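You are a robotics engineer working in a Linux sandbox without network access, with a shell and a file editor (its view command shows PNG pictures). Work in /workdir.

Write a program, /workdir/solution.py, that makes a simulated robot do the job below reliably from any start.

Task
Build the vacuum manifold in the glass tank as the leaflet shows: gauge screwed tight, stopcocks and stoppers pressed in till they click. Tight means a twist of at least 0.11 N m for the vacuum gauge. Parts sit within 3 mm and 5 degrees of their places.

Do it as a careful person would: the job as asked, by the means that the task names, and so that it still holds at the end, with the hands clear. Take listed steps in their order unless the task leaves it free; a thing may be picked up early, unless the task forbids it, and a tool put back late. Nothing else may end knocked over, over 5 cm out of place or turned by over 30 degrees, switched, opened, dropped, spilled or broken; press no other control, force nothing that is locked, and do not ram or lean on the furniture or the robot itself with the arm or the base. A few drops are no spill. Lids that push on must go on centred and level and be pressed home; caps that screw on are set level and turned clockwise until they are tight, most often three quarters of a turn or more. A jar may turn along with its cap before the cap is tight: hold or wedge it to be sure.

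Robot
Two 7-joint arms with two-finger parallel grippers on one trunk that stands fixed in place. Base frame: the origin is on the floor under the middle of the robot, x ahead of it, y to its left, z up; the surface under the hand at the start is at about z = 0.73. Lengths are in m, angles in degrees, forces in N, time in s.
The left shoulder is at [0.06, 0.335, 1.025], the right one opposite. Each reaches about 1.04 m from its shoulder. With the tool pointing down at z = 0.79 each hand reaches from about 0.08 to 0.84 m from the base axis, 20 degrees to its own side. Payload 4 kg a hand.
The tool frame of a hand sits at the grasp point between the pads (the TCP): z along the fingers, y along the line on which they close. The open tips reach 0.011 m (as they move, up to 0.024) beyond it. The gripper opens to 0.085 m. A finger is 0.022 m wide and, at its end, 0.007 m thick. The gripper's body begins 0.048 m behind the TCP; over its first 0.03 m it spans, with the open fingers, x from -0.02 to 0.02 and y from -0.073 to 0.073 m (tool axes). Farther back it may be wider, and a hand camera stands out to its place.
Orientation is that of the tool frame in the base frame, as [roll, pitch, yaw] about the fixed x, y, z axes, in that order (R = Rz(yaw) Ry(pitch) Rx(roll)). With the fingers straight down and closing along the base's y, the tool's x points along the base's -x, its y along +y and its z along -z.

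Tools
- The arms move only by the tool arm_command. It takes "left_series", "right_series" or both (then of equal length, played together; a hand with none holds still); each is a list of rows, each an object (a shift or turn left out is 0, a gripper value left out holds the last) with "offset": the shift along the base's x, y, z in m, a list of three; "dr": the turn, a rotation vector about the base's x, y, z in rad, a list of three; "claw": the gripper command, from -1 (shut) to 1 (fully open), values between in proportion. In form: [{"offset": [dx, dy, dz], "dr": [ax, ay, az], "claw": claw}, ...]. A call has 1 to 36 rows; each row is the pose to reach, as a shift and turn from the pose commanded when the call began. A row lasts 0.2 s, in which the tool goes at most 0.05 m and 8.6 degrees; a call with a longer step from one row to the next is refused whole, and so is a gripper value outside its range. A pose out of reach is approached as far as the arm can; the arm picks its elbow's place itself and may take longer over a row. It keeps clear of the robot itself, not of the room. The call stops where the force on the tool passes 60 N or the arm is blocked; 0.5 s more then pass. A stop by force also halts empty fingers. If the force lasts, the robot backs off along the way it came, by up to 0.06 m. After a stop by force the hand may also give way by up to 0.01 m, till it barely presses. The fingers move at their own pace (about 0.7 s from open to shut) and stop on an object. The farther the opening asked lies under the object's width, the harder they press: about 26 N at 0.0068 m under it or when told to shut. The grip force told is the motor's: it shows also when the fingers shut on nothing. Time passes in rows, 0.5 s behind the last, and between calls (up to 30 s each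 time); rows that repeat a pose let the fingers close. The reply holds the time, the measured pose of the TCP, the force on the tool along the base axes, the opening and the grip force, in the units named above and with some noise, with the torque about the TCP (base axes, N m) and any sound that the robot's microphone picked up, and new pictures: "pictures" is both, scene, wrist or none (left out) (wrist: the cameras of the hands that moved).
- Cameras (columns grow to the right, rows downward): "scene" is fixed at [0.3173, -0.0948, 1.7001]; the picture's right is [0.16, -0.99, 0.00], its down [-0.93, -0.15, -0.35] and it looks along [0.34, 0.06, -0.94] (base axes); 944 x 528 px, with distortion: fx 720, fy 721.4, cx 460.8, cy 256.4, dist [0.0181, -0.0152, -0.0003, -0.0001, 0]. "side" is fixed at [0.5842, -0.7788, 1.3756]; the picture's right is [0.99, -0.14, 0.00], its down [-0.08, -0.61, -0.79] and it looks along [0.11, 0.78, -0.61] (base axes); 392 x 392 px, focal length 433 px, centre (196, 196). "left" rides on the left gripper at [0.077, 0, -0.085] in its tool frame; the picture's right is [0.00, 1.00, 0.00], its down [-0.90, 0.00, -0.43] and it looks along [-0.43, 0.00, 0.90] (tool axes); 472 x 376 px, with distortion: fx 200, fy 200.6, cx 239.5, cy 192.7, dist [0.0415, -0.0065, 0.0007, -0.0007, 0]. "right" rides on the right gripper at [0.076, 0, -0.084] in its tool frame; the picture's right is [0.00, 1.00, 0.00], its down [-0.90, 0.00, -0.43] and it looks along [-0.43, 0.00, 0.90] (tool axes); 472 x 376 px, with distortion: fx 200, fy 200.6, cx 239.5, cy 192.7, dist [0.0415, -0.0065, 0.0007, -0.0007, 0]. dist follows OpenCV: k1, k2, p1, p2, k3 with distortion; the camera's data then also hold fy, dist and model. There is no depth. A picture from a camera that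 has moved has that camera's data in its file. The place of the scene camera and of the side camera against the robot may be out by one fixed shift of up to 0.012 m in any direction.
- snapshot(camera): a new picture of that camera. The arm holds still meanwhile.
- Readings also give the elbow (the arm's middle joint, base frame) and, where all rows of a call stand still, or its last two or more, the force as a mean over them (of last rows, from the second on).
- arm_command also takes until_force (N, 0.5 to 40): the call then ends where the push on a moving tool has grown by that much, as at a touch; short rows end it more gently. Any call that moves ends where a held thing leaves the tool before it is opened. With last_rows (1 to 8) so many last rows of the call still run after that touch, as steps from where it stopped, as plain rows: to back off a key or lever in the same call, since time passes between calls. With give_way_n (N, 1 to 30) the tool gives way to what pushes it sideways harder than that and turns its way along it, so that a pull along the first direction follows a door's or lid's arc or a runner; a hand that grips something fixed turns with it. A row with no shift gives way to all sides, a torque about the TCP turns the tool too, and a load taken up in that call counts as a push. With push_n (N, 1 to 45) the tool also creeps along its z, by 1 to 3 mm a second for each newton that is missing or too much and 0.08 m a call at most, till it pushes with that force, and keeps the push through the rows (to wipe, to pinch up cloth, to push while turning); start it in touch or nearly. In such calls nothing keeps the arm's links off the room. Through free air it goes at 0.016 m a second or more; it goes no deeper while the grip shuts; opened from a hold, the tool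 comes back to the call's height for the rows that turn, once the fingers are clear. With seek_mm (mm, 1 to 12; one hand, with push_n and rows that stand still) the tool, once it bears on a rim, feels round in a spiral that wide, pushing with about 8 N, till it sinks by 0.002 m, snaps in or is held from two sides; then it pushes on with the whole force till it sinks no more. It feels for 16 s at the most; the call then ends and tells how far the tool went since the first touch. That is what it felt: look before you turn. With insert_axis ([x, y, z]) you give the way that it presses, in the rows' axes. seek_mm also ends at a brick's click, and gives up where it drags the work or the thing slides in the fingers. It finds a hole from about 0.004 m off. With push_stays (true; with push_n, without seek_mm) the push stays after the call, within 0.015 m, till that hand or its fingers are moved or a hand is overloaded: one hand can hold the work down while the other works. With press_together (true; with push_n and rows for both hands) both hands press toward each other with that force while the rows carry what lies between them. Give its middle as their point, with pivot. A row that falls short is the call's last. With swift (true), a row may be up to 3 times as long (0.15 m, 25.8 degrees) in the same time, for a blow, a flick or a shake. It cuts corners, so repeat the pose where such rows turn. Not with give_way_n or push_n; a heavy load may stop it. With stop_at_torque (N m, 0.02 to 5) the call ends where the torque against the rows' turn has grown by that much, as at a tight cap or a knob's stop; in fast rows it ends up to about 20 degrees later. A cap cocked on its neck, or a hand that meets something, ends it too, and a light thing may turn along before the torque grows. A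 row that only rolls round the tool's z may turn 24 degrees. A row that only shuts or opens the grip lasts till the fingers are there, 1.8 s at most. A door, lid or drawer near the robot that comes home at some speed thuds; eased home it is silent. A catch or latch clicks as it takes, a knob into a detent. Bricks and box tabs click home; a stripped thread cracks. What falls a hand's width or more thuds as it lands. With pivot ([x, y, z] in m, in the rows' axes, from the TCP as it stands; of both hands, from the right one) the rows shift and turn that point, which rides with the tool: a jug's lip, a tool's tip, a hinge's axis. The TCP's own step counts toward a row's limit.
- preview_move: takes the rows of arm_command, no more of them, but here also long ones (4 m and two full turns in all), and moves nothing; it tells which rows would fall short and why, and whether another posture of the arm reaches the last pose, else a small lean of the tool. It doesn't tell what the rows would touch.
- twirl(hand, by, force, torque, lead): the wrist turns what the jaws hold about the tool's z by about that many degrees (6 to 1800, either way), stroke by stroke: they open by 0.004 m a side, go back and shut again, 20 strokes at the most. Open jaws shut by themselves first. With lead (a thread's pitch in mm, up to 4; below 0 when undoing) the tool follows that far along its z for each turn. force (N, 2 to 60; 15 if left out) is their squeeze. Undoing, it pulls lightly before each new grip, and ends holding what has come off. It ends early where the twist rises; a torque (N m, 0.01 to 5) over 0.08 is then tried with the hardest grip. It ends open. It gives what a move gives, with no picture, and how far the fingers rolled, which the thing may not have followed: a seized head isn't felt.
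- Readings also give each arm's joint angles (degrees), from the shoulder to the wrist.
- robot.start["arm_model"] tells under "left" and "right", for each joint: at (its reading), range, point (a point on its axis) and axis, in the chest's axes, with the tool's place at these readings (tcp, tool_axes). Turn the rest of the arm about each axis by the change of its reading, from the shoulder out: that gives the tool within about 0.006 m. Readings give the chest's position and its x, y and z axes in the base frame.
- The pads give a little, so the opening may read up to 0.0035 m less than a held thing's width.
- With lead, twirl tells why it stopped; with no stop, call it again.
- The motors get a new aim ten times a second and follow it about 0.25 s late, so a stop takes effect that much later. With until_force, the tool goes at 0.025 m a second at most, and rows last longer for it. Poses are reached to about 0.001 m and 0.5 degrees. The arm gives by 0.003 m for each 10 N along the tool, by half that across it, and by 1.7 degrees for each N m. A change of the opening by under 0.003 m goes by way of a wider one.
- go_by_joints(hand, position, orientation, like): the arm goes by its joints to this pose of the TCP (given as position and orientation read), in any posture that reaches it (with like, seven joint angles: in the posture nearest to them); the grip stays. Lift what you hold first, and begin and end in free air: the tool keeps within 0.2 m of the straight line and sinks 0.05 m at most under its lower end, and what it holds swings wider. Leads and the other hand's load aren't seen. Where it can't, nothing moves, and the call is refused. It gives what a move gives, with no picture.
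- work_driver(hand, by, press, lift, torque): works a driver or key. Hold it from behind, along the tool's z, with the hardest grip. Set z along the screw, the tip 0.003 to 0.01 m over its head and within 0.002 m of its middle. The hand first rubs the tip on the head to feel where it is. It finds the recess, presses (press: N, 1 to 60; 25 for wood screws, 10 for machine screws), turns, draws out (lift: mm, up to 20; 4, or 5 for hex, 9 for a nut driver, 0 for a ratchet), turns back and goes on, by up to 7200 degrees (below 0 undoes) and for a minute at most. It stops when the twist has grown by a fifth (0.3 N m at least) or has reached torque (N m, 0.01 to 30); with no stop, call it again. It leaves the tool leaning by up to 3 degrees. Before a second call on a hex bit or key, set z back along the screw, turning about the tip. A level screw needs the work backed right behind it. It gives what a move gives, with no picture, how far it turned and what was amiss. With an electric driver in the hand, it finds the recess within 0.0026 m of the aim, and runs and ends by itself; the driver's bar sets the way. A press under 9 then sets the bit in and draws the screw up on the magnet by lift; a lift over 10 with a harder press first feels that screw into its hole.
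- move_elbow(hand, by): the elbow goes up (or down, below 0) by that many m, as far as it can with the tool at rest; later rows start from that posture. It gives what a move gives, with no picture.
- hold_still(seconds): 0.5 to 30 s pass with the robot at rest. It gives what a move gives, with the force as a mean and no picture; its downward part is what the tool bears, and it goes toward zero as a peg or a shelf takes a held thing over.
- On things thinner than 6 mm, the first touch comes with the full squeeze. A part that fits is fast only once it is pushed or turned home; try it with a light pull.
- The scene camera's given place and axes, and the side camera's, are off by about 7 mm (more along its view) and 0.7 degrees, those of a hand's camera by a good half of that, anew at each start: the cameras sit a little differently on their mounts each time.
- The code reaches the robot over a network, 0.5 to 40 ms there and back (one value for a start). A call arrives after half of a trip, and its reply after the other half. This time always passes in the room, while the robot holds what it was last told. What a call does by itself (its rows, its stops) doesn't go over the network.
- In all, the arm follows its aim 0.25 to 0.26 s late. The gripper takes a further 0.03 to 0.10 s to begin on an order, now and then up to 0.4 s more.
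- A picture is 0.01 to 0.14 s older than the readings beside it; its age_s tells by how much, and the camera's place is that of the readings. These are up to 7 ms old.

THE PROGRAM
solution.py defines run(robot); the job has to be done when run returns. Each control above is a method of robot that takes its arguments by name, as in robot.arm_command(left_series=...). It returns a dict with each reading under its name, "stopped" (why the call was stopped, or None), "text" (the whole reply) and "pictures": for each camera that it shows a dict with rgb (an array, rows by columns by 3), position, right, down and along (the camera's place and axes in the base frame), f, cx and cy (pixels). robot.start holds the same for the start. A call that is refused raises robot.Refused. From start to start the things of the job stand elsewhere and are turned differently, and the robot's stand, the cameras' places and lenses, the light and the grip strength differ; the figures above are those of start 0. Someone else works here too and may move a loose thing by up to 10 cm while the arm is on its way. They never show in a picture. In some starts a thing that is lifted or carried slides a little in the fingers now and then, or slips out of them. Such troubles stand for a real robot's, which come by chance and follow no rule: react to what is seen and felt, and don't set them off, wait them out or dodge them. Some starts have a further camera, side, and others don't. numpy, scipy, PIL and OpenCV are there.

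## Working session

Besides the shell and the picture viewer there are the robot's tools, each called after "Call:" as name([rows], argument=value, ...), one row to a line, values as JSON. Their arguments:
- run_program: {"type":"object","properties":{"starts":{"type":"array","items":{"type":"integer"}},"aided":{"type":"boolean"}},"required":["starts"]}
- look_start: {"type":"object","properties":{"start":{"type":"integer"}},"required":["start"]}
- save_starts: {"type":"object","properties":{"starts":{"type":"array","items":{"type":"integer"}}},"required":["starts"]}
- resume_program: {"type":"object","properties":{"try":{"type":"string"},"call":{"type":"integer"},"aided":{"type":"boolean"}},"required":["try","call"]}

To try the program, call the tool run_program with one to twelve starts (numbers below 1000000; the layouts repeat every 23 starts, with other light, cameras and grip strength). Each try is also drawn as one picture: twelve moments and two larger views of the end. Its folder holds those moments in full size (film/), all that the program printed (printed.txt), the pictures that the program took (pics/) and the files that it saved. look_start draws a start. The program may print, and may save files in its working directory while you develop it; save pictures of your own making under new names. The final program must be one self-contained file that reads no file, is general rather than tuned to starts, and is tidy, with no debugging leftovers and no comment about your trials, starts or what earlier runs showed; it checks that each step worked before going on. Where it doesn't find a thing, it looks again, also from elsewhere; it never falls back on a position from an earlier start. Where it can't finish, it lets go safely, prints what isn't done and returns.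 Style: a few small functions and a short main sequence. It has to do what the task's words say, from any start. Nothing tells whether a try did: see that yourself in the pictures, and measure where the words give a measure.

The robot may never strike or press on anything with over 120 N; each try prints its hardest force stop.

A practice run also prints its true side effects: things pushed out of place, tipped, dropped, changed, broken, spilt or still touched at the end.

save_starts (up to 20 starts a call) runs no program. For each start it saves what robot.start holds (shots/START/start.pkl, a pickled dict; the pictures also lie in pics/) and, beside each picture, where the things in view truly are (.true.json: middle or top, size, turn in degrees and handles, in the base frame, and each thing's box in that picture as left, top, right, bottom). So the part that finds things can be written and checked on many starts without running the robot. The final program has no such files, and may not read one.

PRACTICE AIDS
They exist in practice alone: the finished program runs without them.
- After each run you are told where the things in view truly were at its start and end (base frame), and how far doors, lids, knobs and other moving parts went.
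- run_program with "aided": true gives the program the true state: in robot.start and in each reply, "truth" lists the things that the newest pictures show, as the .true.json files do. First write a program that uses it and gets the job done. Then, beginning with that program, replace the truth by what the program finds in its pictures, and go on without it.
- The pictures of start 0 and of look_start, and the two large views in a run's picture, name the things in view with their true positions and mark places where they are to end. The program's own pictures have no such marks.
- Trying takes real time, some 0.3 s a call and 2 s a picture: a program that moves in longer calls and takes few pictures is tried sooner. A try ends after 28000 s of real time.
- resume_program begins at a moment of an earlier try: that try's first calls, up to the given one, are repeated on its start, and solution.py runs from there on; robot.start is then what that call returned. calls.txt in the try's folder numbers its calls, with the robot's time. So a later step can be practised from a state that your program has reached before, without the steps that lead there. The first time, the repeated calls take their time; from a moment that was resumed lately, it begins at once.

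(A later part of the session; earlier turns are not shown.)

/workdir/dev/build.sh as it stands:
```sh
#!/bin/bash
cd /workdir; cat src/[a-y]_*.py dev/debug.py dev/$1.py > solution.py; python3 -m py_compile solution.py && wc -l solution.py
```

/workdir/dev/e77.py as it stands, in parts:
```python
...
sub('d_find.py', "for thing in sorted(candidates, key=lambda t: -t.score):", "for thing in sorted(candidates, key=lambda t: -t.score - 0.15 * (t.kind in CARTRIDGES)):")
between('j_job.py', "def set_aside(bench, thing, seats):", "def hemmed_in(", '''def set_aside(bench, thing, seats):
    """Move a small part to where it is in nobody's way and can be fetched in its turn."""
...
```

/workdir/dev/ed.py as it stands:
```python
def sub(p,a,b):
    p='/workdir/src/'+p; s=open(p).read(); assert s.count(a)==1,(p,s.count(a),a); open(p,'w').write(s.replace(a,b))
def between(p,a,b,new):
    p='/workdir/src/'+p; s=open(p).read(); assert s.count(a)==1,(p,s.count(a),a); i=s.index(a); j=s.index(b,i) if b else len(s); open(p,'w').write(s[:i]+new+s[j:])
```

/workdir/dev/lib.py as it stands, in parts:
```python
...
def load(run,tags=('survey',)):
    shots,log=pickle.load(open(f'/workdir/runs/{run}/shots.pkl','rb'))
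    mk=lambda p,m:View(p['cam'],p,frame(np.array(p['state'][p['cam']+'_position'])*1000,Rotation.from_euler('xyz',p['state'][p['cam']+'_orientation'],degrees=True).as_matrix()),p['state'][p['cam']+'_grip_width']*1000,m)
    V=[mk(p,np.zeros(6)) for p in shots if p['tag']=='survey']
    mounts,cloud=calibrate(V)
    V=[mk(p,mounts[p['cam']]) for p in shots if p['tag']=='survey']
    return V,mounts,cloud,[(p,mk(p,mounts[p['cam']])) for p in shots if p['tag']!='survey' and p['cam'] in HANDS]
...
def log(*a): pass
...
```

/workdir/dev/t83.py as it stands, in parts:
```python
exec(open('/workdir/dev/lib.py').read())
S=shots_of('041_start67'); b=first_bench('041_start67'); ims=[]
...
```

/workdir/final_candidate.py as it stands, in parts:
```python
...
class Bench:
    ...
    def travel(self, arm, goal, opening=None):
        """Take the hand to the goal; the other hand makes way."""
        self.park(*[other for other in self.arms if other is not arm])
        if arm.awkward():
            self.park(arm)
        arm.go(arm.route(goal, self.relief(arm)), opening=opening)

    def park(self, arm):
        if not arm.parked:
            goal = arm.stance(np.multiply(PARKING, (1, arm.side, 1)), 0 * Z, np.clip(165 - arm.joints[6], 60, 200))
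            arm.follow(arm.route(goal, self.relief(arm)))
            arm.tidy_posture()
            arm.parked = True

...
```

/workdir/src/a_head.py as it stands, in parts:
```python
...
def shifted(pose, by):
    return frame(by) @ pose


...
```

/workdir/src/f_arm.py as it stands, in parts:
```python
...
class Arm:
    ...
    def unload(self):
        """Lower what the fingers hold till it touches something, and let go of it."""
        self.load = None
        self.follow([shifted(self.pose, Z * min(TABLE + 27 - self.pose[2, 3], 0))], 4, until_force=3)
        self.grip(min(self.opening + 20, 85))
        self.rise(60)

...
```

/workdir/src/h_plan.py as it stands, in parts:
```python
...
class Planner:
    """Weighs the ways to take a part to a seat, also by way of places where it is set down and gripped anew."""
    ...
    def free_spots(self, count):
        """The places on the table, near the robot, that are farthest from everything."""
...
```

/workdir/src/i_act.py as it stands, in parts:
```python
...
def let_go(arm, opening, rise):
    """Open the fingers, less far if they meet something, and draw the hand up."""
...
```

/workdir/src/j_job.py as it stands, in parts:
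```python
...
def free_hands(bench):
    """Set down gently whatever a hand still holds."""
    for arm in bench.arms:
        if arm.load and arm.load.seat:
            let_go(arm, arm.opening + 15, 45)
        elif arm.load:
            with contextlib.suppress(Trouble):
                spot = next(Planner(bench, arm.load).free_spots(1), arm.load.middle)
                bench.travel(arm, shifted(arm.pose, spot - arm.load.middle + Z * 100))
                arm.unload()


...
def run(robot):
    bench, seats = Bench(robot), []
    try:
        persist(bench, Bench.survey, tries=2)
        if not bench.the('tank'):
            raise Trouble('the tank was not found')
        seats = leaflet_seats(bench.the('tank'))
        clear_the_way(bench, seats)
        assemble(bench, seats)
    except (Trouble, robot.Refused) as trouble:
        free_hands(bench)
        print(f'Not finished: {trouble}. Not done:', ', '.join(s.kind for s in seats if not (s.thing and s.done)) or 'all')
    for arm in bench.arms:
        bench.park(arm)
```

```bash
cd /workdir; cat src/d_find.py src/e_room.py
```

```text
# ---------------------------------------------------------------- finding things

HUES = {'orange': (5, 7, 0.7), 'yellow': (19, 8, 0.6), 'green': (112, 30, 0.3), 'purple': (-119, 25, 0.3),
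        'red': (-24, 14, 0.35), 'blue': (180, 20, 0.55), 'brass': (13, 10, 0.55)}
CLASSES = ('dark', 'white', 'grey', 'navy', *HUES, 'table', 'tube', 'milky')
CELL = 3


def tones(rgb):
    """Lightness, yellowness and greenness, on a log scale."""
    red, green, blue = np.moveaxis(np.log(rgb + 4), -1, 0)
    return np.stack([(red + green + blue) / 3, red - blue, green - (red + blue) / 2], -1)


def table_tone(samples, guess):
    for _ in range(3):
        alike = (np.abs(samples - guess) < [0.5, 0.07, 0.04]).all(-1)
        guess = np.median(samples[alike], 0) if alike.sum() > 200 else guess
    return guess


def usual_table_tone(views):
    """The table is the yellowest of the large surfaces in front of the robot."""
    ground = lattice(spread(400, 850, 6), spread(-300, 350, 6), [TABLE])
    samples = np.concatenate([tones(sample(v.smooth, v.pixels(ground)[v.sees(v.pixels(ground))])) for v in views])
    return table_tone(samples, np.median(samples[samples[:, 1] > np.percentile(samples[:, 1], 65)], 0))


def classify(view, usual):
    """For each pixel, how well it suits each of CLASSES."""
    tone = tones(view.smooth)
    light, yellow, green = np.moveaxis(tone - np.float32(table_tone(tone[view.valid][::5], usual)), -1, 0)
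    strength, hue = np.hypot(yellow + 0.13, green + 0.04), np.degrees(np.arctan2(green + 0.04, yellow + 0.13))
    plain = ramp(strength, 0.45, 0.3)
    layers = [plain * ramp(np.clip(-1.5 * yellow, 0, 0.3) - light, 0.42, 0.62),
              plain * ramp(light - yellow, 0.25, 0.42),
              plain * ramp(yellow, -0.06, -0.14) * ramp(np.abs(light), 0.5, 0.3),
              ramp(yellow, -0.14, -0.24) * ramp(light, -0.05, -0.2) * ramp(strength, 0.8, 0.6)]
    for middle, width, least in HUES.values():
        layers.append(ramp(strength, least * 0.6, least) * ramp(np.abs((hue - middle + 180) % 360 - 180), width * 1.5, width * 0.7))
    layers.append(ramp(np.abs(yellow - 0.03), 0.13, 0.08) * ramp(np.abs(green), 0.06, 0.04) * ramp(light, -0.7, -0.5))
    layers += [np.maximum(layers[1], layers[2] * share) for share in (1, 0.75)]
    view.classes = np.uint8(np.stack(layers, -1) * 255)


def backdrop(view, things):
    """For each pixel, the height at which its ray meets one of the things (infinite on the hand), and its
    classes of colour, of which those that this thing explains count for little."""
    rows, columns = view.valid.shape
    rays = view.rays(lattice(np.arange(0.5, rows, 2), np.arange(0.5, columns, 2))[:, ::-1])
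    far, explained = np.full(len(rays), 1e4), np.zeros((len(rays), len(CLASSES)), np.uint8)
    for thing in things:
        near = np.flatnonzero(norm(np.cross(rays, thing.middle - view.eye)) < thing.shape.radius)
        for solid, hit in zip(thing.shape.opaque, thing.hits(view.eye, rays[near], thing.shape.opaque)):
            first = near[hit < far[near]]
            far[first] = hit[hit < far[near]]
            explained[first] = np.isin(CLASSES, (*CLASSES[:4], 'tube') if thing.kind == 'leaflet' else solid.colour)
        tubes = thing.hits(view.eye, rays[near], [solid for solid in thing.shape.solids if solid.colour == 'tube'])
        explained[near[(tubes < far[near]).any(0)], 1:3] = 1
        points = local(thing.pose, view.eye + rays[near] * far[near, None])
        for hole in thing.shape.holes:
            explained[near[norm(points - hole[:3]) < hole[3] / 2 + 1], CLASSES.index('dark')] = 1
    heights = np.float32(np.where(far < 1e4, view.eye[2] + rays[:, 2] * far, 0))
    heights, explained = (cv2.resize(cv2.dilate(a.reshape((rows + 1) // 2, (columns + 1) // 2, -1), np.ones((2, 2))),
                                     (columns, rows), interpolation=cv2.INTER_NEAREST) for a in (heights, explained))
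    classes = np.minimum(view.classes, 255 - 165 * explained)
    classes[..., -1] = np.maximum(classes[..., 1], classes[..., 2] * 0.75)
    return np.where(view.valid, heights, 1e4), classes


class Search:
    """Looks for things in a set of views, round the given points and among the things known (the leaflet first)."""

    def __init__(self, views, points, known):
        self.views, self.known, self.region = views, known, KDTree(points[:, :2])
        xs, ys = (np.arange(low - 45, high + 45, CELL) for low, high in zip(points.min(0)[:2], points.max(0)))
        self.ground = lattice(xs, ys, [0]).reshape(len(xs), -1, 3)
        self.backdrops, self.levels = {view: backdrop(view, known) for view in views}, {}

    def likely(self, points):
        """Parts are seldom beside the table."""
        return 1 - 0.2 * ramp(np.abs(local(self.known[0].table, points)[..., 0]), TABLE_HALF + 5, TABLE_HALF + 30)

    def votes(self, z):
        """For each cell at this height, the share of the views that show each class there."""
        if z not in self.levels:
            total = count = 0
            for view, (heights, classes) in self.backdrops.items():
                pixels = np.float32(view.pixels(self.ground + Z * z))
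                seen = cv2.remap(np.float32(heights < z + 1), pixels, None, cv2.INTER_NEAREST)
                total, count = total + cv2.remap(classes, pixels, None, cv2.INTER_NEAREST) * seen[..., None], count + seen
            self.levels[z] = np.float16(total / 255 / np.maximum(count, min(2.5, len(self.views)))[..., None])
        return self.levels[z]

    def likeness(self, kind, poses, views):
        """For each pose: the share of the shape's surface that the views show in its colour, and that area."""
        shape, poses = SHAPES[kind], np.array(poses)
        points = np.einsum('mij,kj->mki', poses[:, :3, :3], shape.patches) + poses[:, None, :3, 3]
        normals = np.einsum('mij,kj->mki', poses[:, :3, :3], shape.patch_normals)
        colours = np.array([CLASSES.index(c) for c in shape.patch_colours])
        weights = np.where(np.isin(shape.patch_colours, ('white', 'milky', 'grey', 'navy')), normals[..., 2] > 0.3, 1.0)
        weights *= np.where(shape.patch_colours == 'tube', 0.3, np.where(shape.patch_colours == 'red', 3, 1))
        good = area = 0
        for view in views:
            pixels = np.rint(np.clip(view.pixels(points), 0, np.array(view.valid.shape[::-1]) - 1)).astype(int)
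            row, column = pixels[..., 1], pixels[..., 0]
            facing = shape.facing[np.argmax(local(poses, view.eye) @ DIRECTIONS.T, 1)] * weights
            heights, classes = self.backdrops[view]
            facing *= heights[row, column] < points[..., 2] + 1
            good, area = good + np.sum(facing * classes[row, column, colours], 1) / 255, area + facing.sum(1)
        return good / (area + 1), area

    def judge(self, kind, pose, views, reaches):
        """The thing fitted to the views from this pose on, with a score from 0 to 1."""
        thing = Thing(kind, pose)
        edges = fit(thing, views, self.known, slack_of(thing), reaches)
        like = self.likeness(kind, [thing.pose], views)[0][0]
        thing.score = edges * ramp(like, 0.05, 0.55) * (1 - 0.1 * (tilt(pose) > 1)) * self.likely(thing.middle)
        return thing

    def outline_matches(self, kind, lifts):
        """Level poses whose top face best matches the votes for its colour at any of these heights over the table."""
        solid = SHAPES[kind].solids[0]
        top = solid.middle[2] + solid.half[2]
        votes = np.float32([self.votes(TABLE + lift + top)[..., CLASSES.index(solid.colour)] for lift in lifts]).max(0)
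        span = np.arange(-44, 45) * CELL
        best, turns = np.full(votes.shape, -1.0), np.zeros(votes.shape)
        for angle in range(0, 180, 3):
            points = lattice(span, span, [top - 1]) @ turn(Z * angle)
            away = np.min([distance_to(s, points) for s in SHAPES[kind].opaque], 0).reshape(len(span), -1)
            inside, around = away < 0, (away > 1) & (away < 12)
            match = cv2.filter2D(votes, -1, np.float32(inside / inside.sum() - around / around.sum()),
                                 borderType=cv2.BORDER_CONSTANT)
            turns[match > best], best = angle, np.maximum(best, match)
        for cell in summits(best, 15, 0.2, 3):
            pose = frame(self.ground[cell] + Z * (TABLE + np.mean(lifts)), turn(Z * turns[cell]))
            views = nearest_views(self.views, apply(pose, Z * top), self.known, 8)
            if views:
                yield best[cell], pose, views

    def tumbled(self, kind, pose, views):
        """The pose near this one, at any height and slant, whose colours agree best with the views."""
        random, poses, middle = np.random.default_rng(0), pose[None], frame(SHAPES[kind].middle)
        for scale in (1, 0.7, 0.5, 0.35, 0.2):
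            steps = random.normal(size=(2, 300, 3)) * scale * np.array([[(8, 8, 10)], [(15, 10, 5)]])
            tries = poses[random.integers(len(poses), size=300)] @ middle @ frame(steps[0], turn(steps[1])) @ inv(middle)
            sunken = np.maximum(TABLE - apply(tries, SHAPES[kind].patches)[..., 2].min(1), 0)
            poses = self.ranked(kind, np.r_[poses, shifted(tries, np.outer(sunken, Z))], views)[:8]
        return poses[0]

    def large_candidates(self, kind):
        """The thing standing on the table; if it does not show so and may have fallen, also lying in any other way."""
        reaches, score = (8, 5, 3, 2, 1.5), 0
        for _, pose, views in self.outline_matches(kind, [0]):
            for flip in (0, 180) if kind == 'parts stand' else (0,):
                thing = self.judge(kind, pose @ frame(axes=turn(Z * flip)), views, reaches)
                score = max(score, thing.score)
                yield thing
        if score < 0.65 and kind in ROLLS:
            matches = [match for low in (0, 21, 49, 77) for match in self.outline_matches(kind, range(low, low + 29, 7))]
            for _, pose, views in sorted(matches, key=lambda match: -match[0])[:3]:
                for roll in ROLLS[kind]:
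                    rolled = pose @ turned(frame(), X * roll, SHAPES[kind].solids[0].middle * Z)
                    yield self.judge(kind, self.tumbled(kind, rolled, views), views, reaches[1:])

    def blobs(self, colour, width):
        heights = TABLE + np.arange(7, 140, 7)
        votes = np.float32([self.votes(z)[..., CLASSES.index(colour)] for z in heights])
        blur = np.array([0.5, width / CELL / 3.5, width / CELL / 3.5])
        contrast = ndimage.gaussian_filter(votes, blur) - 0.7 * ndimage.gaussian_filter(votes, blur * [1, 2.5, 2.5])
        cells = summits(contrast * self.likely(self.ground) ** 3, (5, 5, 5), 0.1, 60)
        return [self.ground[cell[1:]] + Z * heights[cell[0]] for cell in cells]

    def guesses(self, kind):
        """Poses in which the part rests with one of its marks on a blob of that colour, blob by blob."""
        resting = np.array(resting_poses(kind))
        for colour, mark, width in MARKS[kind]:
            options = []
            for blob in self.blobs(colour, width):
                floor = TABLE if kind == 'tube' else support(blob, self.known)
                poses = shifted(resting, (blob - apply(resting, mark)) * [1, 1, 0] + Z * floor)
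                options.append(poses[np.abs(apply(poses, mark)[:, 2] - blob[2]) < 14 + width / 4])
            yield from [poses for poses in options if len(poses)][:20]

    def small_candidates(self, kind):
        groups = [(stand.pose @ pose[None], 4 * (kind != 'tube')) for stand in self.known for pose in homes(stand, kind)
                  if self.region.query((stand.pose @ pose)[:2, 3])[0] < 45]
        for poses, doubt in groups + [(poses, 6) for poses in self.guesses(kind)]:
            views = nearest_views(self.views, apply(poses[0], SHAPES[kind].middle * 1.5), self.known, 6)
            order = self.ranked(kind, poses, views) if views else poses[:0]
            lying = np.abs(tilt(order) - 90) < 89
            for pose in [*order[tilt(order) < 1][:1], *order[tilt(order) > 179][:1], *order[lying][:4]]:
                pose = self.ranked(kind, shifted(pose, lattice(*[spread(-doubt, doubt, 2)] * 2, [0])), views)[0]
                pose = self.ranked(kind, pose @ spins(kind), views)[0]
                if self.likeness(kind, [pose], views)[0][0] > 0.3:
                    thing = self.judge(kind, pose, views, (3, 2, 1.5))
                    yield thing
                    if thing.score > 0.8:
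                        break
                    if thing.score > 0.3 and 1 < tilt(pose) < 179 and kind in ('stopcock', 'stopper'):
                        reverse = turned(thing.pose, Z * 180, apply(thing.pose, MARKS[kind][0][1]))
                        yield self.judge(kind, self.ranked(kind, reverse @ spins(kind), views)[0], views, (3, 2, 1.5))

    def ranked(self, kind, poses, views):
        share, area = self.likeness(kind, poses, views)
        return poses[np.argsort((0.4 - share) * area)]

    def find(self, wanted):
        """The best of the candidates for the wanted kinds (a list with repeats) that leave room for each other."""
        wanted, found = list(wanted), []
        candidates = [thing for kind in dict.fromkeys(wanted)
                      for thing in (self.small_candidates if SHAPES[kind].small else self.large_candidates)(kind)]
        for thing in sorted(candidates, key=lambda t: -t.score - 0.15 * (t.kind in CARTRIDGES)):
            if thing.score > 0.4 and thing.kind in wanted and not any(overlap(thing, t) for t in self.known + found):
                wanted.remove(thing.kind)
                follow_lever(thing, nearest_views(self.views, thing.middle, self.known, 4), self.known, slack_of(thing))
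                found.append(thing)
        return found


def faces_back(tank, views):
    """Whether the white lettering, which marks the tank's front, is on the side of +y rather than of -y."""
    def lettering(side):
        strips = [apply(tank.pose, lattice(spread(-half, half, 2), side * spread(35, 43, 1), [4])) for half in (38, 100)]
        middle, whole = (np.array([tones(sample(v.smooth, v.pixels(strip)))[:, 0] for v in views]) for strip in strips)
        return np.median(middle.mean(1) - np.median(whole, 1))

    views = [view for view in views if view.sees(view.pixels(tank.skin)).mean() > 0.8] or views
    return lettering(1) > lettering(-1)


def summits(values, size, least, count):
    cells = np.argwhere((values == ndimage.maximum_filter(values, size)) & (values > least))
    return sorted(map(tuple, cells), key=lambda cell: -values[cell])[:count]


def lever_match(stopcock, view, things, angles):
    """For each of these turns of a stopcock, by how many pixels the red outweighs the rest where its lever would be."""
    middle = apply(stopcock.pose, Z * 17)
    far = local(view.pose, middle)[2]
    span = np.arange(-16, 17, 0.6) * view.lens[0, 0] / far
    pixels = view.pixels(middle) + lattice(span, span)
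    rays = view.rays(pixels)
    red = sample(view.classes, pixels)[:, CLASSES.index('red')] / 255
    worth = (red - 0.35) * view.shows(view.eye + rays * (norm(middle - view.eye) - 12), things) * (span[1] - span[0]) ** 2
    hits = [Thing('stopcock', stopcock.pose @ spin).hits(view.eye, rays, stopcock.shape.solids)
            for spin in frame(axes=turn(np.outer(angles, Z)))]
    return np.array([worth @ (lever < np.min(body, 0)) for *body, lever in hits])


def follow_lever(thing, views, things, slack, pads=None):
    """Turn a stopcock about its axis to where the views show its lever, and note whether they do so clearly."""
    if thing.kind == 'stopcock':
        angles = np.arange(-72, 73, 4)
        match = sum(lever_match(thing, view, things, angles) for view in views) - np.abs(angles) / 20
        best = angles[np.argmax(match)]
        thing.exact = match.max() > max(match[np.abs(angles - best) > 15].max(), 0) + 8
        if thing.exact:
            thing.pose = thing.pose @ frame(axes=turn(Z * best))
            thing.score = max(thing.score, fit(thing, views, things, slack, (2, 1.5, 1.5), pads))

# ---------------------------------------------------------------- what is in the way

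LEAFLET = Hull([Solid(False, np.array([0, 177, -3]), np.array([213, 173, 5]), 'white')], [4])
TABLE_HALF, TABLE_FRONT = 345, -368
NEVER = 1000


def shown(views, points, colour):
    """How far the views that see each of the points show this class of colour there."""
    seen = np.array([view.sees(view.pixels(points)) for view in views])
    values = np.array([sample(view.classes, view.pixels(points))[:, CLASSES.index(colour)] for view in views])
    return np.sum(values * seen, 0) / np.maximum(seen.sum(0), 1) / 255


def find_leaflet(views, cloud):
    """The leaning plane that holds the most features; its sides are where the table shows again."""
    points = cloud[(cloud[:, 2] > TABLE + 15) & (cloud[:, 2] < TABLE + 400) & (norm(cloud[:, :2]) < 1200)]
    a, b, c = points[np.random.default_rng(0).integers(len(points), size=(3, 600))]
    normals = unit(np.cross(b - a, c - a))
    near = np.abs(np.einsum('kij,kj->ki', points - a[:, None], normals)) < 4
    points = points[near[np.argmax(near.sum(1) * (np.abs(np.abs(normals[:, 2]) - 0.5) < 0.3))]]
    middle = points.mean(0)
    normal = np.linalg.svd(points - middle, full_matrices=False)[2][2]
    across = unit(np.cross(Z, normal * np.sign(normal[2])))
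    up = np.cross(normal * np.sign(normal[2]), across)
    pose = frame(middle - up * (middle[2] - TABLE) / up[2], np.column_stack([across, up, np.cross(across, up)]))
    steps = np.arange(-300, 301)
    table = shown(views, apply(pose, lattice(steps, [12], [0])), 'table')
    beside = np.convolve(table, np.r_[np.ones(25), -np.ones(25), np.zeros(370), -np.ones(25), np.ones(25)], 'same')
    leaflet = Thing('leaflet', shifted(pose, across * steps[240 + np.argmax(beside[240:-240])]), LEAFLET)
    leaflet.table = find_table(views, frame(leaflet.pose[:3, 3], turn(Z * bearing(across))))
    return leaflet


def find_table(views, rough):
    """The table's frame, x along it from its middle and y away from the robot: where its colour ends at its edges."""
    steps = spread(-500, 500, 6)
    plan = shown(views, apply(rough, lattice(steps, steps, [0])), 'table').reshape(len(steps), -1)
    shifts = lattice(spread(-120, 120, 4), spread(-32, 32, 4), spread(-5, 5, 1))
    poses = frame(shifts * [1, 1, 0], turn(shifts * Z))

    def table_at(inset):
        half, front = TABLE_HALF - inset, TABLE_FRONT + inset
        edges = np.r_[lattice([-half, half], spread(-350, 150, 20), [0]), lattice(spread(-330, 330, 20), [front], [0])]
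        return ndimage.map_coordinates(plan, (apply(poses, edges).T[:2] - steps[0]) / (steps[1] - steps[0]), order=1).mean(0)

    return rough @ poses[np.argmax(table_at(6) + table_at(15) - table_at(-6) - table_at(-15))]


def table_points(leaflet, step):
    """Points on the table and a little beyond it, but for those under the leaflet."""
    points = apply(leaflet.table, lattice(spread(-TABLE_HALF - 50, TABLE_HALF + 50, step), spread(-380, 190, step), [15]))
    across, up, _ = local(leaflet.pose, points).T
    return points[(up < 10) | (np.abs(across) > 225)]


def surroundings(leaflet):
    """Heights for a Relief: the wall behind the table, and that with room for other people's things beside it."""
    cells = lattice(*map(np.arange, Relief.SIZE), [0]) * Relief.STEP + [*Relief.CORNER, 0]
    across, back, _ = local(leaflet.table, cells).T
    out, wall = np.abs(across) - TABLE_HALF, TABLE + 2000 * (back > 205)
    beside = wall + 160 * ramp(out, 20, 60) + 180 * ramp(out, 110, 200) * (cells[:, 0] > 530)
    return wall.reshape(Relief.SIZE), beside.reshape(Relief.SIZE)


class Relief:
    """The height of what stands in each cell of the floor plan, grown sideways by each of MARGINS."""
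    MARGINS, CROWDING = (0, 2, 4, 8, 14), np.array([NEVER, 6, 2.5, 1, 0.3, 0])
    STEP, CORNER, SIZE = 2, np.array([0, -800]), (620, 800)

    def __init__(self, things, floor=TABLE):
        heights, points = np.full(self.SIZE, floor, np.float32), np.concatenate([thing.skin for thing in things])
        np.maximum.at(heights.reshape(-1), self.cells(points), np.float32(points[:, 2]))
        heights = cv2.morphologyEx(heights, cv2.MORPH_CLOSE, np.ones((3, 3)))
        discs = [np.uint8(norm(lattice(*[spread(-m, m, self.STEP)] * 2)) < m + 1).reshape(m + 1, -1) for m in self.MARGINS]
        self.layers = np.array([cv2.dilate(heights, disc).reshape(-1) for disc in discs])

    def cells(self, points):
        row, column = (np.clip(np.int32((points[..., i] - self.CORNER[i]) / self.STEP + 0.5), 0, self.SIZE[i] - 1)
                       for i in (0, 1))
        return row * self.SIZE[1] + column

    def depth(self, points, margin=14):
        """How far the points would have to rise to pass over everything with this margin."""
        return np.max(self.layers[self.MARGINS.index(margin)][self.cells(points)] - points[..., 2], -1)

    def crowding(self, points):
        """What speaks against lowering the points to where they are: the more, the closer they pass to things."""
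        cells, heights = self.cells(points), np.float32(points[..., 2])
        return self.CROWDING[sum(np.max(layer[cells] - heights, -1) < -1.5 for layer in self.layers)]
```

```bash
cd /workdir/dev; cat > /tmp/e1.py <<'EOF'
import sys; sys.path.insert(0, '/workdir/dev')
from ed import *
sub('j_job.py', """    for arm in bench.arms:
        if arm.load and arm.load.seat:
            let_go(arm, arm.opening + 15, 45)
        elif arm.load:
            with contextlib.suppress(Trouble):
                spot = next(Planner(bench, arm.load).free_spots(1), arm.load.middle)
                bench.travel(arm, shifted(arm.pose, spot - arm.load.middle + Z * 100))
                arm.unload()
""", """    for arm in bench.arms:
        with contextlib.suppress(Trouble):
            if arm.load and arm.load.seat:
                let_go(arm, arm.opening + 15, 45)
            elif arm.load:
                spot = next(Planner(bench, arm.load).free_spots(1), arm.load.middle)
                bench.travel(arm, shifted(arm.pose, spot - arm.load.middle + Z * 100))
                arm.unload()
""")
sub('j_job.py', """    except (Trouble, robot.Refused) as trouble:
        free_hands(bench)
""", """    except Exception as trouble:
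        log(traceback.format_exc())
        free_hands(bench)
""")
sub('j_job.py', """    for arm in bench.arms:
        bench.park(arm)
""", """    for arm in bench.arms:
        with contextlib.suppress(Trouble):
            bench.park(arm)
""")
EOF
python3 /tmp/e1.py; cd /workdir; tail -22 src/j_job.py; bash dev/build.sh m2; cat dev/t83.py | head -30; cat dev/sum.sh; nproc
```

```text
        persist(bench, last_look, seats, tries=2)
        if all(seat.thing for seat in seats):
            return
    raise Trouble('a stopper did not stay in')


def run(robot):
    bench, seats = Bench(robot), []
    try:
        persist(bench, Bench.survey, tries=2)
        if not bench.the('tank'):
            raise Trouble('the tank was not found')
        seats = leaflet_seats(bench.the('tank'))
        clear_the_way(bench, seats)
        assemble(bench, seats)
    except Exception as trouble:
        log(traceback.format_exc())
        free_hands(bench)
        print(f'Not finished: {trouble}. Not done:', ', '.join(s.kind for s in seats if not (s.thing and s.done)) or 'all')
    for arm in bench.arms:
        with contextlib.suppress(Trouble):
            bench.park(arm)
2159 solution.py
exec(open('/workdir/dev/lib.py').read())
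S=shots_of('041_start67'); b=first_bench('041_start67'); ims=[]
for ids,at in (((21,22,23),(552.3,-130.5)),((119,120,121,122),(534,342)),((123,124,125),(534,342))):
    V=[view_of(S[i],b) for i in ids]; at=np.array([*at,739])
    known=[t for t in b.things if norm(t.middle-at)>15 and (ids[0]<50 or t.kind in('leaflet','tank','tube stand','parts stand'))]
    s=Search(V,at+lattice([-9,9],[-9,9],[0]),known)
    print([(t.middle,round(tilt(t.pose)),round(t.score,2)) for t in s.small_candidates('stopper') if norm(t.middle-at)<25])
    for p in resting_poses('stopper')[:2]:
        best=max((s.judge('stopper',shifted(p,[*(at[:2]+d),730]),V,(3,2,1.5)) for d in lattice([-4,0,4],[-4,0,4])),key=lambda t:t.score)
        print('  ',round(tilt(p)),best.middle,round(best.score,2),s.likeness('stopper',[best.pose],V))
    ims+=[crop(v,best,220,1.5,gamma=0.6) for v in V]+[crop(v,best,220,1.5,gamma=0.6,show=False) for v in V]
grid(ims,7)
#!/bin/bash
# sum.sh RUN [pattern]
d=/workdir/runs/$1; [ -d $d ] || d=$(ls -d /workdir/runs/$1* | head -1)
grep -E "${2:-TROUBLE|placed|left [-0-9]|Trace|MOVE|twist|heard: [^s]|Trouble|found|END}" $d/log.txt | sed 's/\[ */[/g; s/  */ /g; s/ q .*el [0-9.]*//; s/ tilt 0//' | cut -c1-${W:-130}
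2
```

```bash
cd /workdir/dev; cat t76.py; time python3 t83.py 2>&1 | cut -c1-260
```

```text
import sys
exec(open('/workdir/dev/lib.py').read())
if len(sys.argv)>2: exec(open(sys.argv[2]).read())
def report(tag,found,tr):
    out=[]
    for t in found:
        mid=apply(t.pose,t.shape.middle-Y*2.7); d=min([norm(mid-x) for x in tr]+[99]); out.append('%.2f/%d%s'%(t.score,tilt(t.pose),'' if d<3.5 or (d>40 and t.score>0.6 and tilt(t.pose)<1) else '!%d@%s'%(d,mid.round().astype(int))))
    print(tag,len(tr),*out,flush=True)
part=int(sys.argv[1])
runs=sorted(glob.glob('/workdir/runs/03[589]_start*'))
for r in runs[part::2]:
    run=r.split('/')[-1]; n=int(run.split('start')[1]); S=shots_of(run); b=first_bench(run)
    if b.things[0].kind!='leaflet': continue
    end=int(re.search(r'\[(\d+) \d+\]\s+found',open(r+'/log.txt').read()).group(1))
    V=[view_of(p,b) for p in S if p['call']<=end]; known=[t for t in b.things if not t.shape.small]
    tr=[np.array(t['centre'])*1000 for t in truth(n) if t['name']=='stopcock']
    t0=time.time(); found=Search(V,table_points(b.things[0],30),known).find(['stopcock']*5+['gauge','stopper','stopper','stopper','stopper',*CARTRIDGES])
    report(run+' %ds'%(time.time()-t0),[t for t in found if t.kind=='stopcock'],tr)
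if part==0:
    run='039_start19'; S=shots_of(run); b,_=bench_at(run,74); t=b.things[-1]
    for lo,hi in ((55,103),(61,73),(1,60),(74,103)):
        V=[view_of(p,b) for p in S if lo<=p['call']<=hi]
        report(f'19 {lo}-{hi}',Search(V,lattice(spread(700,760,10),spread(100,160,10),[740]),b.others(t)).find(['stopcock']),[np.array([710,118,740])])
else:
    run='039_start19'; S=shots_of(run); b,_=bench_at(run,1048)
    for lo,hi in ((1048,1095),(1095,1157),(1157,1205),(1205,1269),(376,430)):
        V=[view_of(p,b) for p in S if lo<=p['call']<=hi]
        report(f'19 {lo}-{hi} {len(V)}',Search(V,table_points(b.things[0],30),b.things if lo>1000 else bench_at(run,605)[0].things).find(['stopcock']),[np.array([713,127,738])])
[(array([ 551.85, -131.27,  739.3 ]), 0, np.float64(0.4)), (array([ 557.23, -133.25,  739.3 ]), 180, np.float64(0.58)), (array([ 554.65, -134.87,  738.93]), 82, np.float64(0.33)), (array([ 557.11, -130.16,  739.  ]), 82, np.float64(0.35)), (array([ 551.43, -13
   0 [ 555.69 -134.93  739.3 ] 0.53 (array([0.85]), array([205.19]))
   180 [ 557.26 -133.24  739.3 ] 0.58 (array([0.89]), array([148.73]))
[(array([535.11, 342.2 , 739.3 ]), 0, np.float64(0.45)), (array([533.82, 341.73, 739.3 ]), 180, np.float64(0.6)), (array([536.33, 343.17, 738.94]), 88, np.float64(0.41)), (array([531.6 , 341.09, 739.08]), 78, np.float64(0.41)), (array([532.49, 340.41, 738.67])
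   0 [534.36 346.42 739.3 ] 0.53 (array([0.72]), array([272.66]))
   180 [533.46 341.88 739.3 ] 0.61 (array([0.9]), array([207.26]))
[(array([533.58, 340.21, 739.3 ]), 0, np.float64(0.37)), (array([534.2 , 342.56, 739.3 ]), 180, np.float64(0.59)), (array([535.11, 344.45, 738.21]), 84, np.float64(0.41)), (array([532.62, 340.01, 737.64]), 87, np.float64(0.32)), (array([534.55, 344.44, 738.32]
   0 [530.43 340.13 739.3 ] 0.49 (array([0.78]), array([208.86]))
   180 [534.24 342.52 739.3 ] 0.6 (array([0.92]), array([167.18]))
real	0m3.131s
user	0m3.093s
sys	0m0.225s
```

Call:
run_program(starts=[65,78,76,90,74,57,60,89,72,64,69,58], aided=true)

```text
start 65: the program ran to its end; ended at 1721 s after 948 calls; force stops 0; side effects: none; picture: runs/046_start65/film.png
truly, at the start (base frame, m): manifold tank middle [0.655, 0.027, 0.778], turned -90.0 degrees; collecting rack middle [0.508, 0.236, 0.77], turned -176.0 degrees; tank gasket middle [0.546, 0.034, 0.735], turned -86.0 degrees; manifold cover middle [0.516, -0.193, 0.739], turned -89.0 degrees; collecting tube middle [0.652, 0.306, 0.771], turned -90.0 degrees; orange cartridge middle [0.828, 0.282, 0.765], turned 22.0 degrees; collecting tube middle [0.652, 0.27, 0.771], turned -90.0 degrees; green cartridge middle [0.776, 0.33, 0.765], turned 91.0 degrees; collecting tube middle [0.652, 0.234, 0.771], turned -90.0 degrees; purple cartridge middle [0.741, 0.133, 0.739], turned -166.0 degrees; collecting tube middle [0.652, 0.198, 0.771], turned -90.0 degrees; yellow cartridge middle [0.751, 0.077, 0.765], turned -98.0 degrees; vacuum gauge middle [0.557, -0.009, 0.75], turned -102.0 degrees; stopcock middle [0.731, -0.017, 0.746], turned -80.0 degrees; cartridge stopper middle [0.583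, -0.162, 0.739], turned 20.0 degrees; stopcock middle [0.71, 0.118, 0.74], turned -76.0 degrees
truly, at the end (base frame, m): manifold tank middle [0.655, 0.027, 0.778], turned -90.0 degrees; collecting rack middle [0.654, 0.026, 0.782], turned 90.0 degrees; tank gasket middle [0.654, 0.028, 0.825], turned -90.0 degrees; manifold cover middle [0.654, 0.028, 0.835], turned 90.0 degrees; collecting tube middle [0.654, -0.014, 0.783], turned -180.0 degrees; orange cartridge middle [0.654, 0.102, 0.893], turned 20.0 degrees; collecting tube middle [0.654, 0.066, 0.783], turned -42.0 degrees; green cartridge middle [0.654, 0.069, 0.893], turned 17.0 degrees; collecting tube middle [0.654, -0.047, 0.783], turned 107.0 degrees; purple cartridge middle [0.654, -0.012, 0.893], turned -82.0 degrees; collecting tube middle [0.654, 0.099, 0.783], turned -90.0 degrees; yellow cartridge middle [0.654, -0.044, 0.893], turned -173.0 degrees; vacuum gauge middle [0.654, 0.028, 0.856], turned -64.0 degrees; stopcock middle [0.651, -0.011, 0.852], turned -92.0 degrees; cartridge stopper middle [0.654, 0.069, 0.931], turned -10.0 degrees; stopcock middle [0.651, -0.045, 0.852], turned -91.0 degrees
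real 2123

start 78: the simulator could not run this start; take another

start 76: the program ran to its end; ended at 1478 s after 829 calls; force stops 0; side effects: none; picture: runs/046_start76/film.png
truly, at the start (base frame, m): manifold tank middle [0.695, 0.036, 0.778], turned 97.0 degrees; collecting rack middle [0.538, 0.23, 0.77], turned -94.0 degrees; tank gasket middle [0.52, 0.027, 0.735], turned -90.0 degrees; manifold cover middle [0.52, -0.195, 0.739], turned -90.0 degrees; collecting tube middle [0.669, 0.299, 0.771], turned -89.0 degrees; orange cartridge middle [0.598, 0.267, 0.765], turned -76.0 degrees; collecting tube middle [0.67, 0.263, 0.771], turned -89.0 degrees; green cartridge middle [0.594, 0.319, 0.765], turned 53.0 degrees; collecting tube middle [0.67, 0.227, 0.771], turned -89.0 degrees; purple cartridge middle [0.604, 0.156, 0.765], turned -3.0 degrees; collecting tube middle [0.671, 0.191, 0.771], turned -89.0 degrees; yellow cartridge middle [0.439, 0.16, 0.765], turned -6.0 degrees; vacuum gauge middle [0.578, 0.002, 0.749], turned 90.0 degrees; stopcock middle [0.583, -0.21, 0.746], turned 21.0 degrees; cartridge stopper middle [0.516, -0.088, 0.739], turned -179.0 degrees; stopcock middle [0.45, 0.008, 0.746], turned -127.0 degrees
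truly, at the end (base frame, m): manifold tank middle [0.695, 0.036, 0.778], turned 97.0 degrees; collecting rack middle [0.694, 0.037, 0.782], turned 96.0 degrees; tank gasket middle [0.694, 0.036, 0.825], turned -83.0 degrees; manifold cover middle [0.694, 0.037, 0.835], turned -83.0 degrees; collecting tube middle [0.699, -0.003, 0.783], turned 172.0 degrees; orange cartridge middle [0.703, -0.036, 0.893], turned 20.0 degrees; collecting tube middle [0.689, 0.076, 0.783], turned 7.0 degrees; green cartridge middle [0.699, -0.003, 0.893], turned 119.0 degrees; collecting tube middle [0.687, 0.109, 0.783], turned -83.0 degrees; purple cartridge middle [0.689, 0.077, 0.893], turned 48.0 degrees; collecting tube middle [0.703, -0.037, 0.783], turned -84.0 degrees; yellow cartridge middle [0.685, 0.109, 0.893], turned 91.0 degrees; vacuum gauge middle [0.694, 0.037, 0.856], turned 69.0 degrees; stopcock middle [0.705, -0.035, 0.852], turned 97.0 degrees; cartridge stopper middle [0.685, 0.109, 0.931], turned 138.0 degrees; stopcock middle [0.701, -0.003, 0.852], turned 95.0 degrees
real 1909

start 90: the simulator could not run this start; take another

start 74: the simulator could not run this start; take another

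start 57: the simulator could not run this start; take another

start 60: the simulator could not run this start; take another

start 89: the program ran to its end; ended at 1515 s after 802 calls; force stops 0; side effects: none; picture: runs/046_start89/film.png
truly, at the start (base frame, m): manifold tank middle [0.656, -0.013, 0.778], turned -45.0 degrees; collecting rack middle [0.398, 0.034, 0.77], turned 152.0 degrees; tank gasket middle [0.552, -0.123, 0.735], turned -41.0 degrees; manifold cover middle [0.726, -0.31, 0.739], turned 151.0 degrees; collecting tube middle [0.457, 0.182, 0.771], turned -45.0 degrees; orange cartridge middle [0.443, 0.216, 0.765], turned 61.0 degrees; collecting tube middle [0.482, 0.157, 0.771], turned -45.0 degrees; green cartridge middle [0.672, 0.114, 0.765], turned 83.0 degrees; collecting tube middle [0.508, 0.132, 0.771], turned -45.0 degrees; purple cartridge middle [0.431, 0.118, 0.765], turned 52.0 degrees; collecting tube middle [0.533, 0.106, 0.771], turned -45.0 degrees; yellow cartridge middle [0.593, 0.27, 0.765], turned -98.0 degrees; vacuum gauge middle [0.625, -0.115, 0.75], turned -159.0 degrees; stopcock middle [0.951, -0.085, 0.746], turned 28.0 degrees; cartridge stopper middle [0.479, 0.073, 0.739], turned 133.0 degrees; stopcock middle [0.71, 0.086, 0.746], turned -147.0 degrees
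truly, at the end (base frame, m): manifold tank middle [0.682, -0.028, 0.778], turned -45.0 degrees; collecting rack middle [0.684, -0.029, 0.782], turned 135.0 degrees; tank gasket middle [0.682, -0.028, 0.825], turned 135.0 degrees; manifold cover middle [0.682, -0.028, 0.835], turned -45.0 degrees; collecting tube middle [0.713, -0.057, 0.783], turned -90.0 degrees; orange cartridge middle [0.63, 0.024, 0.893], turned 166.0 degrees; collecting tube middle [0.656, -0.001, 0.783], turned -135.0 degrees; green cartridge middle [0.654, 0.001, 0.893], turned 23.0 degrees; collecting tube middle [0.632, 0.023, 0.783], turned -45.0 degrees; purple cartridge middle [0.71, -0.056, 0.893], turned -38.0 degrees; collecting tube middle [0.735, -0.08, 0.783], turned -150.0 degrees; yellow cartridge middle [0.734, -0.079, 0.893], turned -99.0 degrees; vacuum gauge middle [0.682, -0.028, 0.856], turned -159.0 degrees; stopcock middle [0.732, -0.081, 0.852], turned -45.0 degrees; cartridge stopper middle [0.63, 0.024, 0.931], turned -93.0 degrees; stopcock middle [0.652, -0.001, 0.852], turned -46.0 degrees
Not finished: there is no way to take the stopper to its place. Not done: stopper
real 1994

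start 72: the simulator could not run this start; take another

start 64: the simulator could not run this start; take another

start 69: the program ran to its end; ended at 1273 s after 666 calls; force stops 0; side effects: none; picture: runs/046_start69/film.png
truly, at the start (base frame, m): manifold tank middle [0.643, -0.024, 0.778], turned -98.0 degrees; collecting rack middle [0.502, 0.2, 0.77], turned -99.0 degrees; tank gasket middle [0.523, -0.017, 0.735], turned -91.0 degrees; manifold cover middle [0.526, -0.246, 0.739], turned -91.0 degrees; collecting tube middle [0.641, 0.254, 0.771], turned -90.0 degrees; orange cartridge middle [0.572, 0.192, 0.765], turned -163.0 degrees; collecting tube middle [0.641, 0.218, 0.771], turned -90.0 degrees; green cartridge middle [0.799, 0.277, 0.765], turned 44.0 degrees; collecting tube middle [0.641, 0.182, 0.771], turned -90.0 degrees; purple cartridge middle [0.743, -0.041, 0.765], turned -9.0 degrees; collecting tube middle [0.64, 0.146, 0.771], turned -90.0 degrees; yellow cartridge middle [0.746, 0.094, 0.765], turned 1.0 degrees; vacuum gauge middle [0.71, -0.398, 0.75], turned 113.0 degrees; stopcock middle [0.467, -0.216, 0.746], turned 11.0 degrees; cartridge stopper middle [0.466, -0.136, 0.739], turned 100.0 degrees; stopcock middle [0.739, -0.089, 0.746], turned 107.0 degrees
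truly, at the end (base frame, m): manifold tank middle [0.643, -0.024, 0.778], turned -98.0 degrees; collecting rack middle [0.641, -0.024, 0.782], turned 82.0 degrees; tank gasket middle [0.642, -0.024, 0.825], turned 81.0 degrees; manifold cover middle [0.642, -0.024, 0.835], turned -99.0 degrees; collecting tube middle [0.652, 0.049, 0.783], turned 82.0 degrees; orange cartridge middle [0.653, 0.048, 0.893], turned -82.0 degrees; collecting tube middle [0.63, -0.096, 0.783], turned 119.0 degrees; green cartridge middle [0.648, 0.015, 0.893], turned -40.0 degrees; collecting tube middle [0.635, -0.063, 0.783], turned 172.0 degrees; purple cartridge middle [0.636, -0.063, 0.893], turned -18.0 degrees; collecting tube middle [0.647, 0.016, 0.783], turned 171.0 degrees; yellow cartridge middle [0.631, -0.096, 0.893], turned -53.0 degrees; vacuum gauge middle [0.642, -0.024, 0.856], turned -152.0 degrees; stopcock middle [0.651, 0.049, 0.852], turned -100.0 degrees; cartridge stopper middle [0.648, 0.015, 0.931], turned -134.0 degrees; stopcock middle [0.633, -0.063, 0.852], turned -100.0 degrees
real 1738

start 58: the simulator could not run this start; take another
```

```bash
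cd /workdir; ls runs | tail -14; for r in runs/046_*; do echo $r; ls $r | tr '\n' ' ' | cut -c1-300; echo; done; df -h /workdir /tmp | cat; free -g
```

```text
044_start55
045_start55
046_start57
046_start58
046_start60
046_start64
046_start65
046_start69
046_start72
046_start74
046_start76
046_start78
046_start89
046_start90
runs/046_start57
log.txt pics printed.txt solution.py 

runs/046_start58
log.txt pics printed.txt solution.py 

runs/046_start60
log.txt pics printed.txt solution.py 

runs/046_start64
log.txt pics printed.txt solution.py 

runs/046_start65
calls.txt ck_154.gz ck_176.gz ck_197.gz ck_209.gz ck_227.gz ck_248.gz ck_270.gz ck_292.gz ck_329.gz ck_371.gz ck_399.gz ck_427.gz ck_509.gz ck_536.gz ck_560.gz ck_585.gz ck_706.gz ck_751.gz ck_773.gz ck_799.gz ck_829.gz ck_851.gz ck_872.gz ck_909.gz film film.png log.txt pics printed.txt shots.pkl s

runs/046_start69
calls.txt ck_110.gz ck_133.gz ck_153.gz ck_172.gz ck_204.gz ck_227.gz ck_247.gz ck_344.gz ck_369.gz ck_394.gz ck_399.gz ck_419.gz ck_468.gz ck_491.gz ck_512.gz ck_540.gz ck_564.gz ck_585.gz ck_609.gz ck_634.gz ck_68.gz ck_89.gz film film.png log.txt pics printed.txt shots.pkl solution.py 

runs/046_start72
log.txt pics printed.txt solution.py 

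runs/046_start74
log.txt pics printed.txt solution.py 

runs/046_start76
calls.txt ck_128.gz ck_150.gz ck_170.gz ck_195.gz ck_216.gz ck_237.gz ck_264.gz ck_311.gz ck_332.gz ck_464.gz ck_490.gz ck_523.gz ck_560.gz ck_584.gz ck_606.gz ck_628.gz ck_650.gz ck_668.gz ck_692.gz ck_715.gz ck_735.gz film film.png log.txt pics printed.txt shots.pkl solution.py 

runs/046_start78
log.txt pics printed.txt solution.py 

runs/046_start89
calls.txt ck_117.gz ck_140.gz ck_164.gz ck_185.gz ck_205.gz ck_232.gz ck_252.gz ck_334.gz ck_373.gz ck_400.gz ck_466.gz ck_502.gz ck_526.gz ck_551.gz ck_576.gz ck_598.gz ck_627.gz ck_647.gz ck_662.gz ck_717.gz ck_735.gz ck_751.gz ck_768.gz ck_784.gz ck_801.gz ck_81.gz film film.png log.txt pics prin

runs/046_start90
log.txt pics printed.txt solution.py 

Filesystem      Size  Used Avail Use% Mounted on
/dev/vda        252G  6.8G   75G   9% /
/dev/vda        252G  6.8G   75G   9% /
               total        used        free      shared  buff/cache   available
Mem:               3           0           3           0           0           3
Swap:              0           0           0
```

```bash
cd /workdir; for n in 57 58 60 64 72 74 78 90; do echo "== $n"; ls -l --time-style=full-iso runs/046_start$n/log.txt | cut -c20-80; tail -2 runs/046_start$n/log.txt | cut -c1-200; cat runs/046_start$n/printed.txt | tail -3 | cut -c1-300; done; for n in 65 69 76 89; do ls -l --time-style=full-iso runs/046_start$n/{log.txt,solution.py} | cut -c20-120; done; dmesg 2>/dev/null | tail -20; free -m
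```

```text
== 57
agent 3299 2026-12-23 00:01:02.272162755 +0000 runs/046_start
[56 80]    l arm 15 p [ 775.  -149.9  894.5] w 85.2 F [0.3, 0.3, 0.7] Mz -0.01 q [ 46  70   4  28  36  56 127] el 1.16
[57 80]   snap 20 left
== 58
agent 3959 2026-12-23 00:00:41.628162000 +0000 runs/046_start
[59 88]    found cover [ 524.3 -256.1  739. ] 0 0.73 None T[-0.3  0.1  0. ] tilt 0 dyaw 0.1
[59 88]    found tube stand [680.3 252.3 743.5] 0 0.67 None 
== 60
agent 3885 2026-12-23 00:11:13.584185098 +0000 runs/046_start
[58 81]    found cover [ 543.  -304.7  739. ] 0 0.79 None T[-0.  -0.3  0. ] tilt 0 dyaw -0.4
[58 81]    found tube stand [694.5 184.8 743.5] 0 0.65 None 
== 64
agent 5083 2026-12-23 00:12:01.696186856 +0000 runs/046_start
[57 77]    found gauge [ 735.9 -284.8  750. ] 0 0.68 None T[ 0.1 -0.2  0. ] tilt 0
[57 77]    found stopper [510.6  10.3 738.7] 90 0.66 None T?
== 72
agent 3379 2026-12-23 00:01:12.032163111 +0000 runs/046_start
[58 88]    r arm 18 p [299.3  39.3 934.4] w 85.2 F [0.4, 0.3, 0.5] Mz -0.01 q [ 17  21 -35 112  -8  35 111] el 1.42
[59 88]   snap 21 right
== 74
agent 3802 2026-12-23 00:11:14.892185145 +0000 runs/046_start
[57 84]    found parts stand [ 729.9 -198.4  737.5] 0 0.78 None 
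[57 84]    found tube stand [750.9 229.9 743.5] 0 0.61 None 
== 78
agent 5181 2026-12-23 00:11:57.288186695 +0000 runs/046_start
[57 81]    found tube [651.6 269.8 771. ] 0 0.67 None T[0.4 0.2 0. ] tilt 0
[57 81] mounts [ 3.6  2.4  9.1  0.3 -0.6 -0.1] [ 0.2 -0.9 -5.  -0.1  0.4  0. ]
== 90
agent 3491 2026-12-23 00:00:26.724161455 +0000 runs/046_start
[53 74]    found rack [512.8 414.4 769.8] 0 0.77 None T[ 0.2 -0.4  0.2] tilt 0 dyaw -0.4
[53 74]    found tube stand [680.  352.1 743.5] 0 0.71 None 
agent  97289 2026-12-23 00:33:35.100234129 +0000 runs/046_start65/log.txt
agent 115475 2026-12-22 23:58:10.891056360 +0000 runs/046_start65/solution.py
agent  71759 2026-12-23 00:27:52.000221589 +0000 runs/046_start69/log.txt
agent 115475 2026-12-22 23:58:52.467813152 +0000 runs/046_start69/solution.py
agent  81345 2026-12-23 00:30:03.396226391 +0000 runs/046_start76/log.txt
agent 115475 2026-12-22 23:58:13.706788422 +0000 runs/046_start76/solution.py
agent  81335 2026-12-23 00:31:27.384229461 +0000 runs/046_start89/log.txt
agent 115475 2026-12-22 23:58:12.102016708 +0000 runs/046_start89/solution.py
               total        used        free      shared  buff/cache   available
Mem:            3984         331        3695          13         163        3652
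Swap:              0           0           0
```

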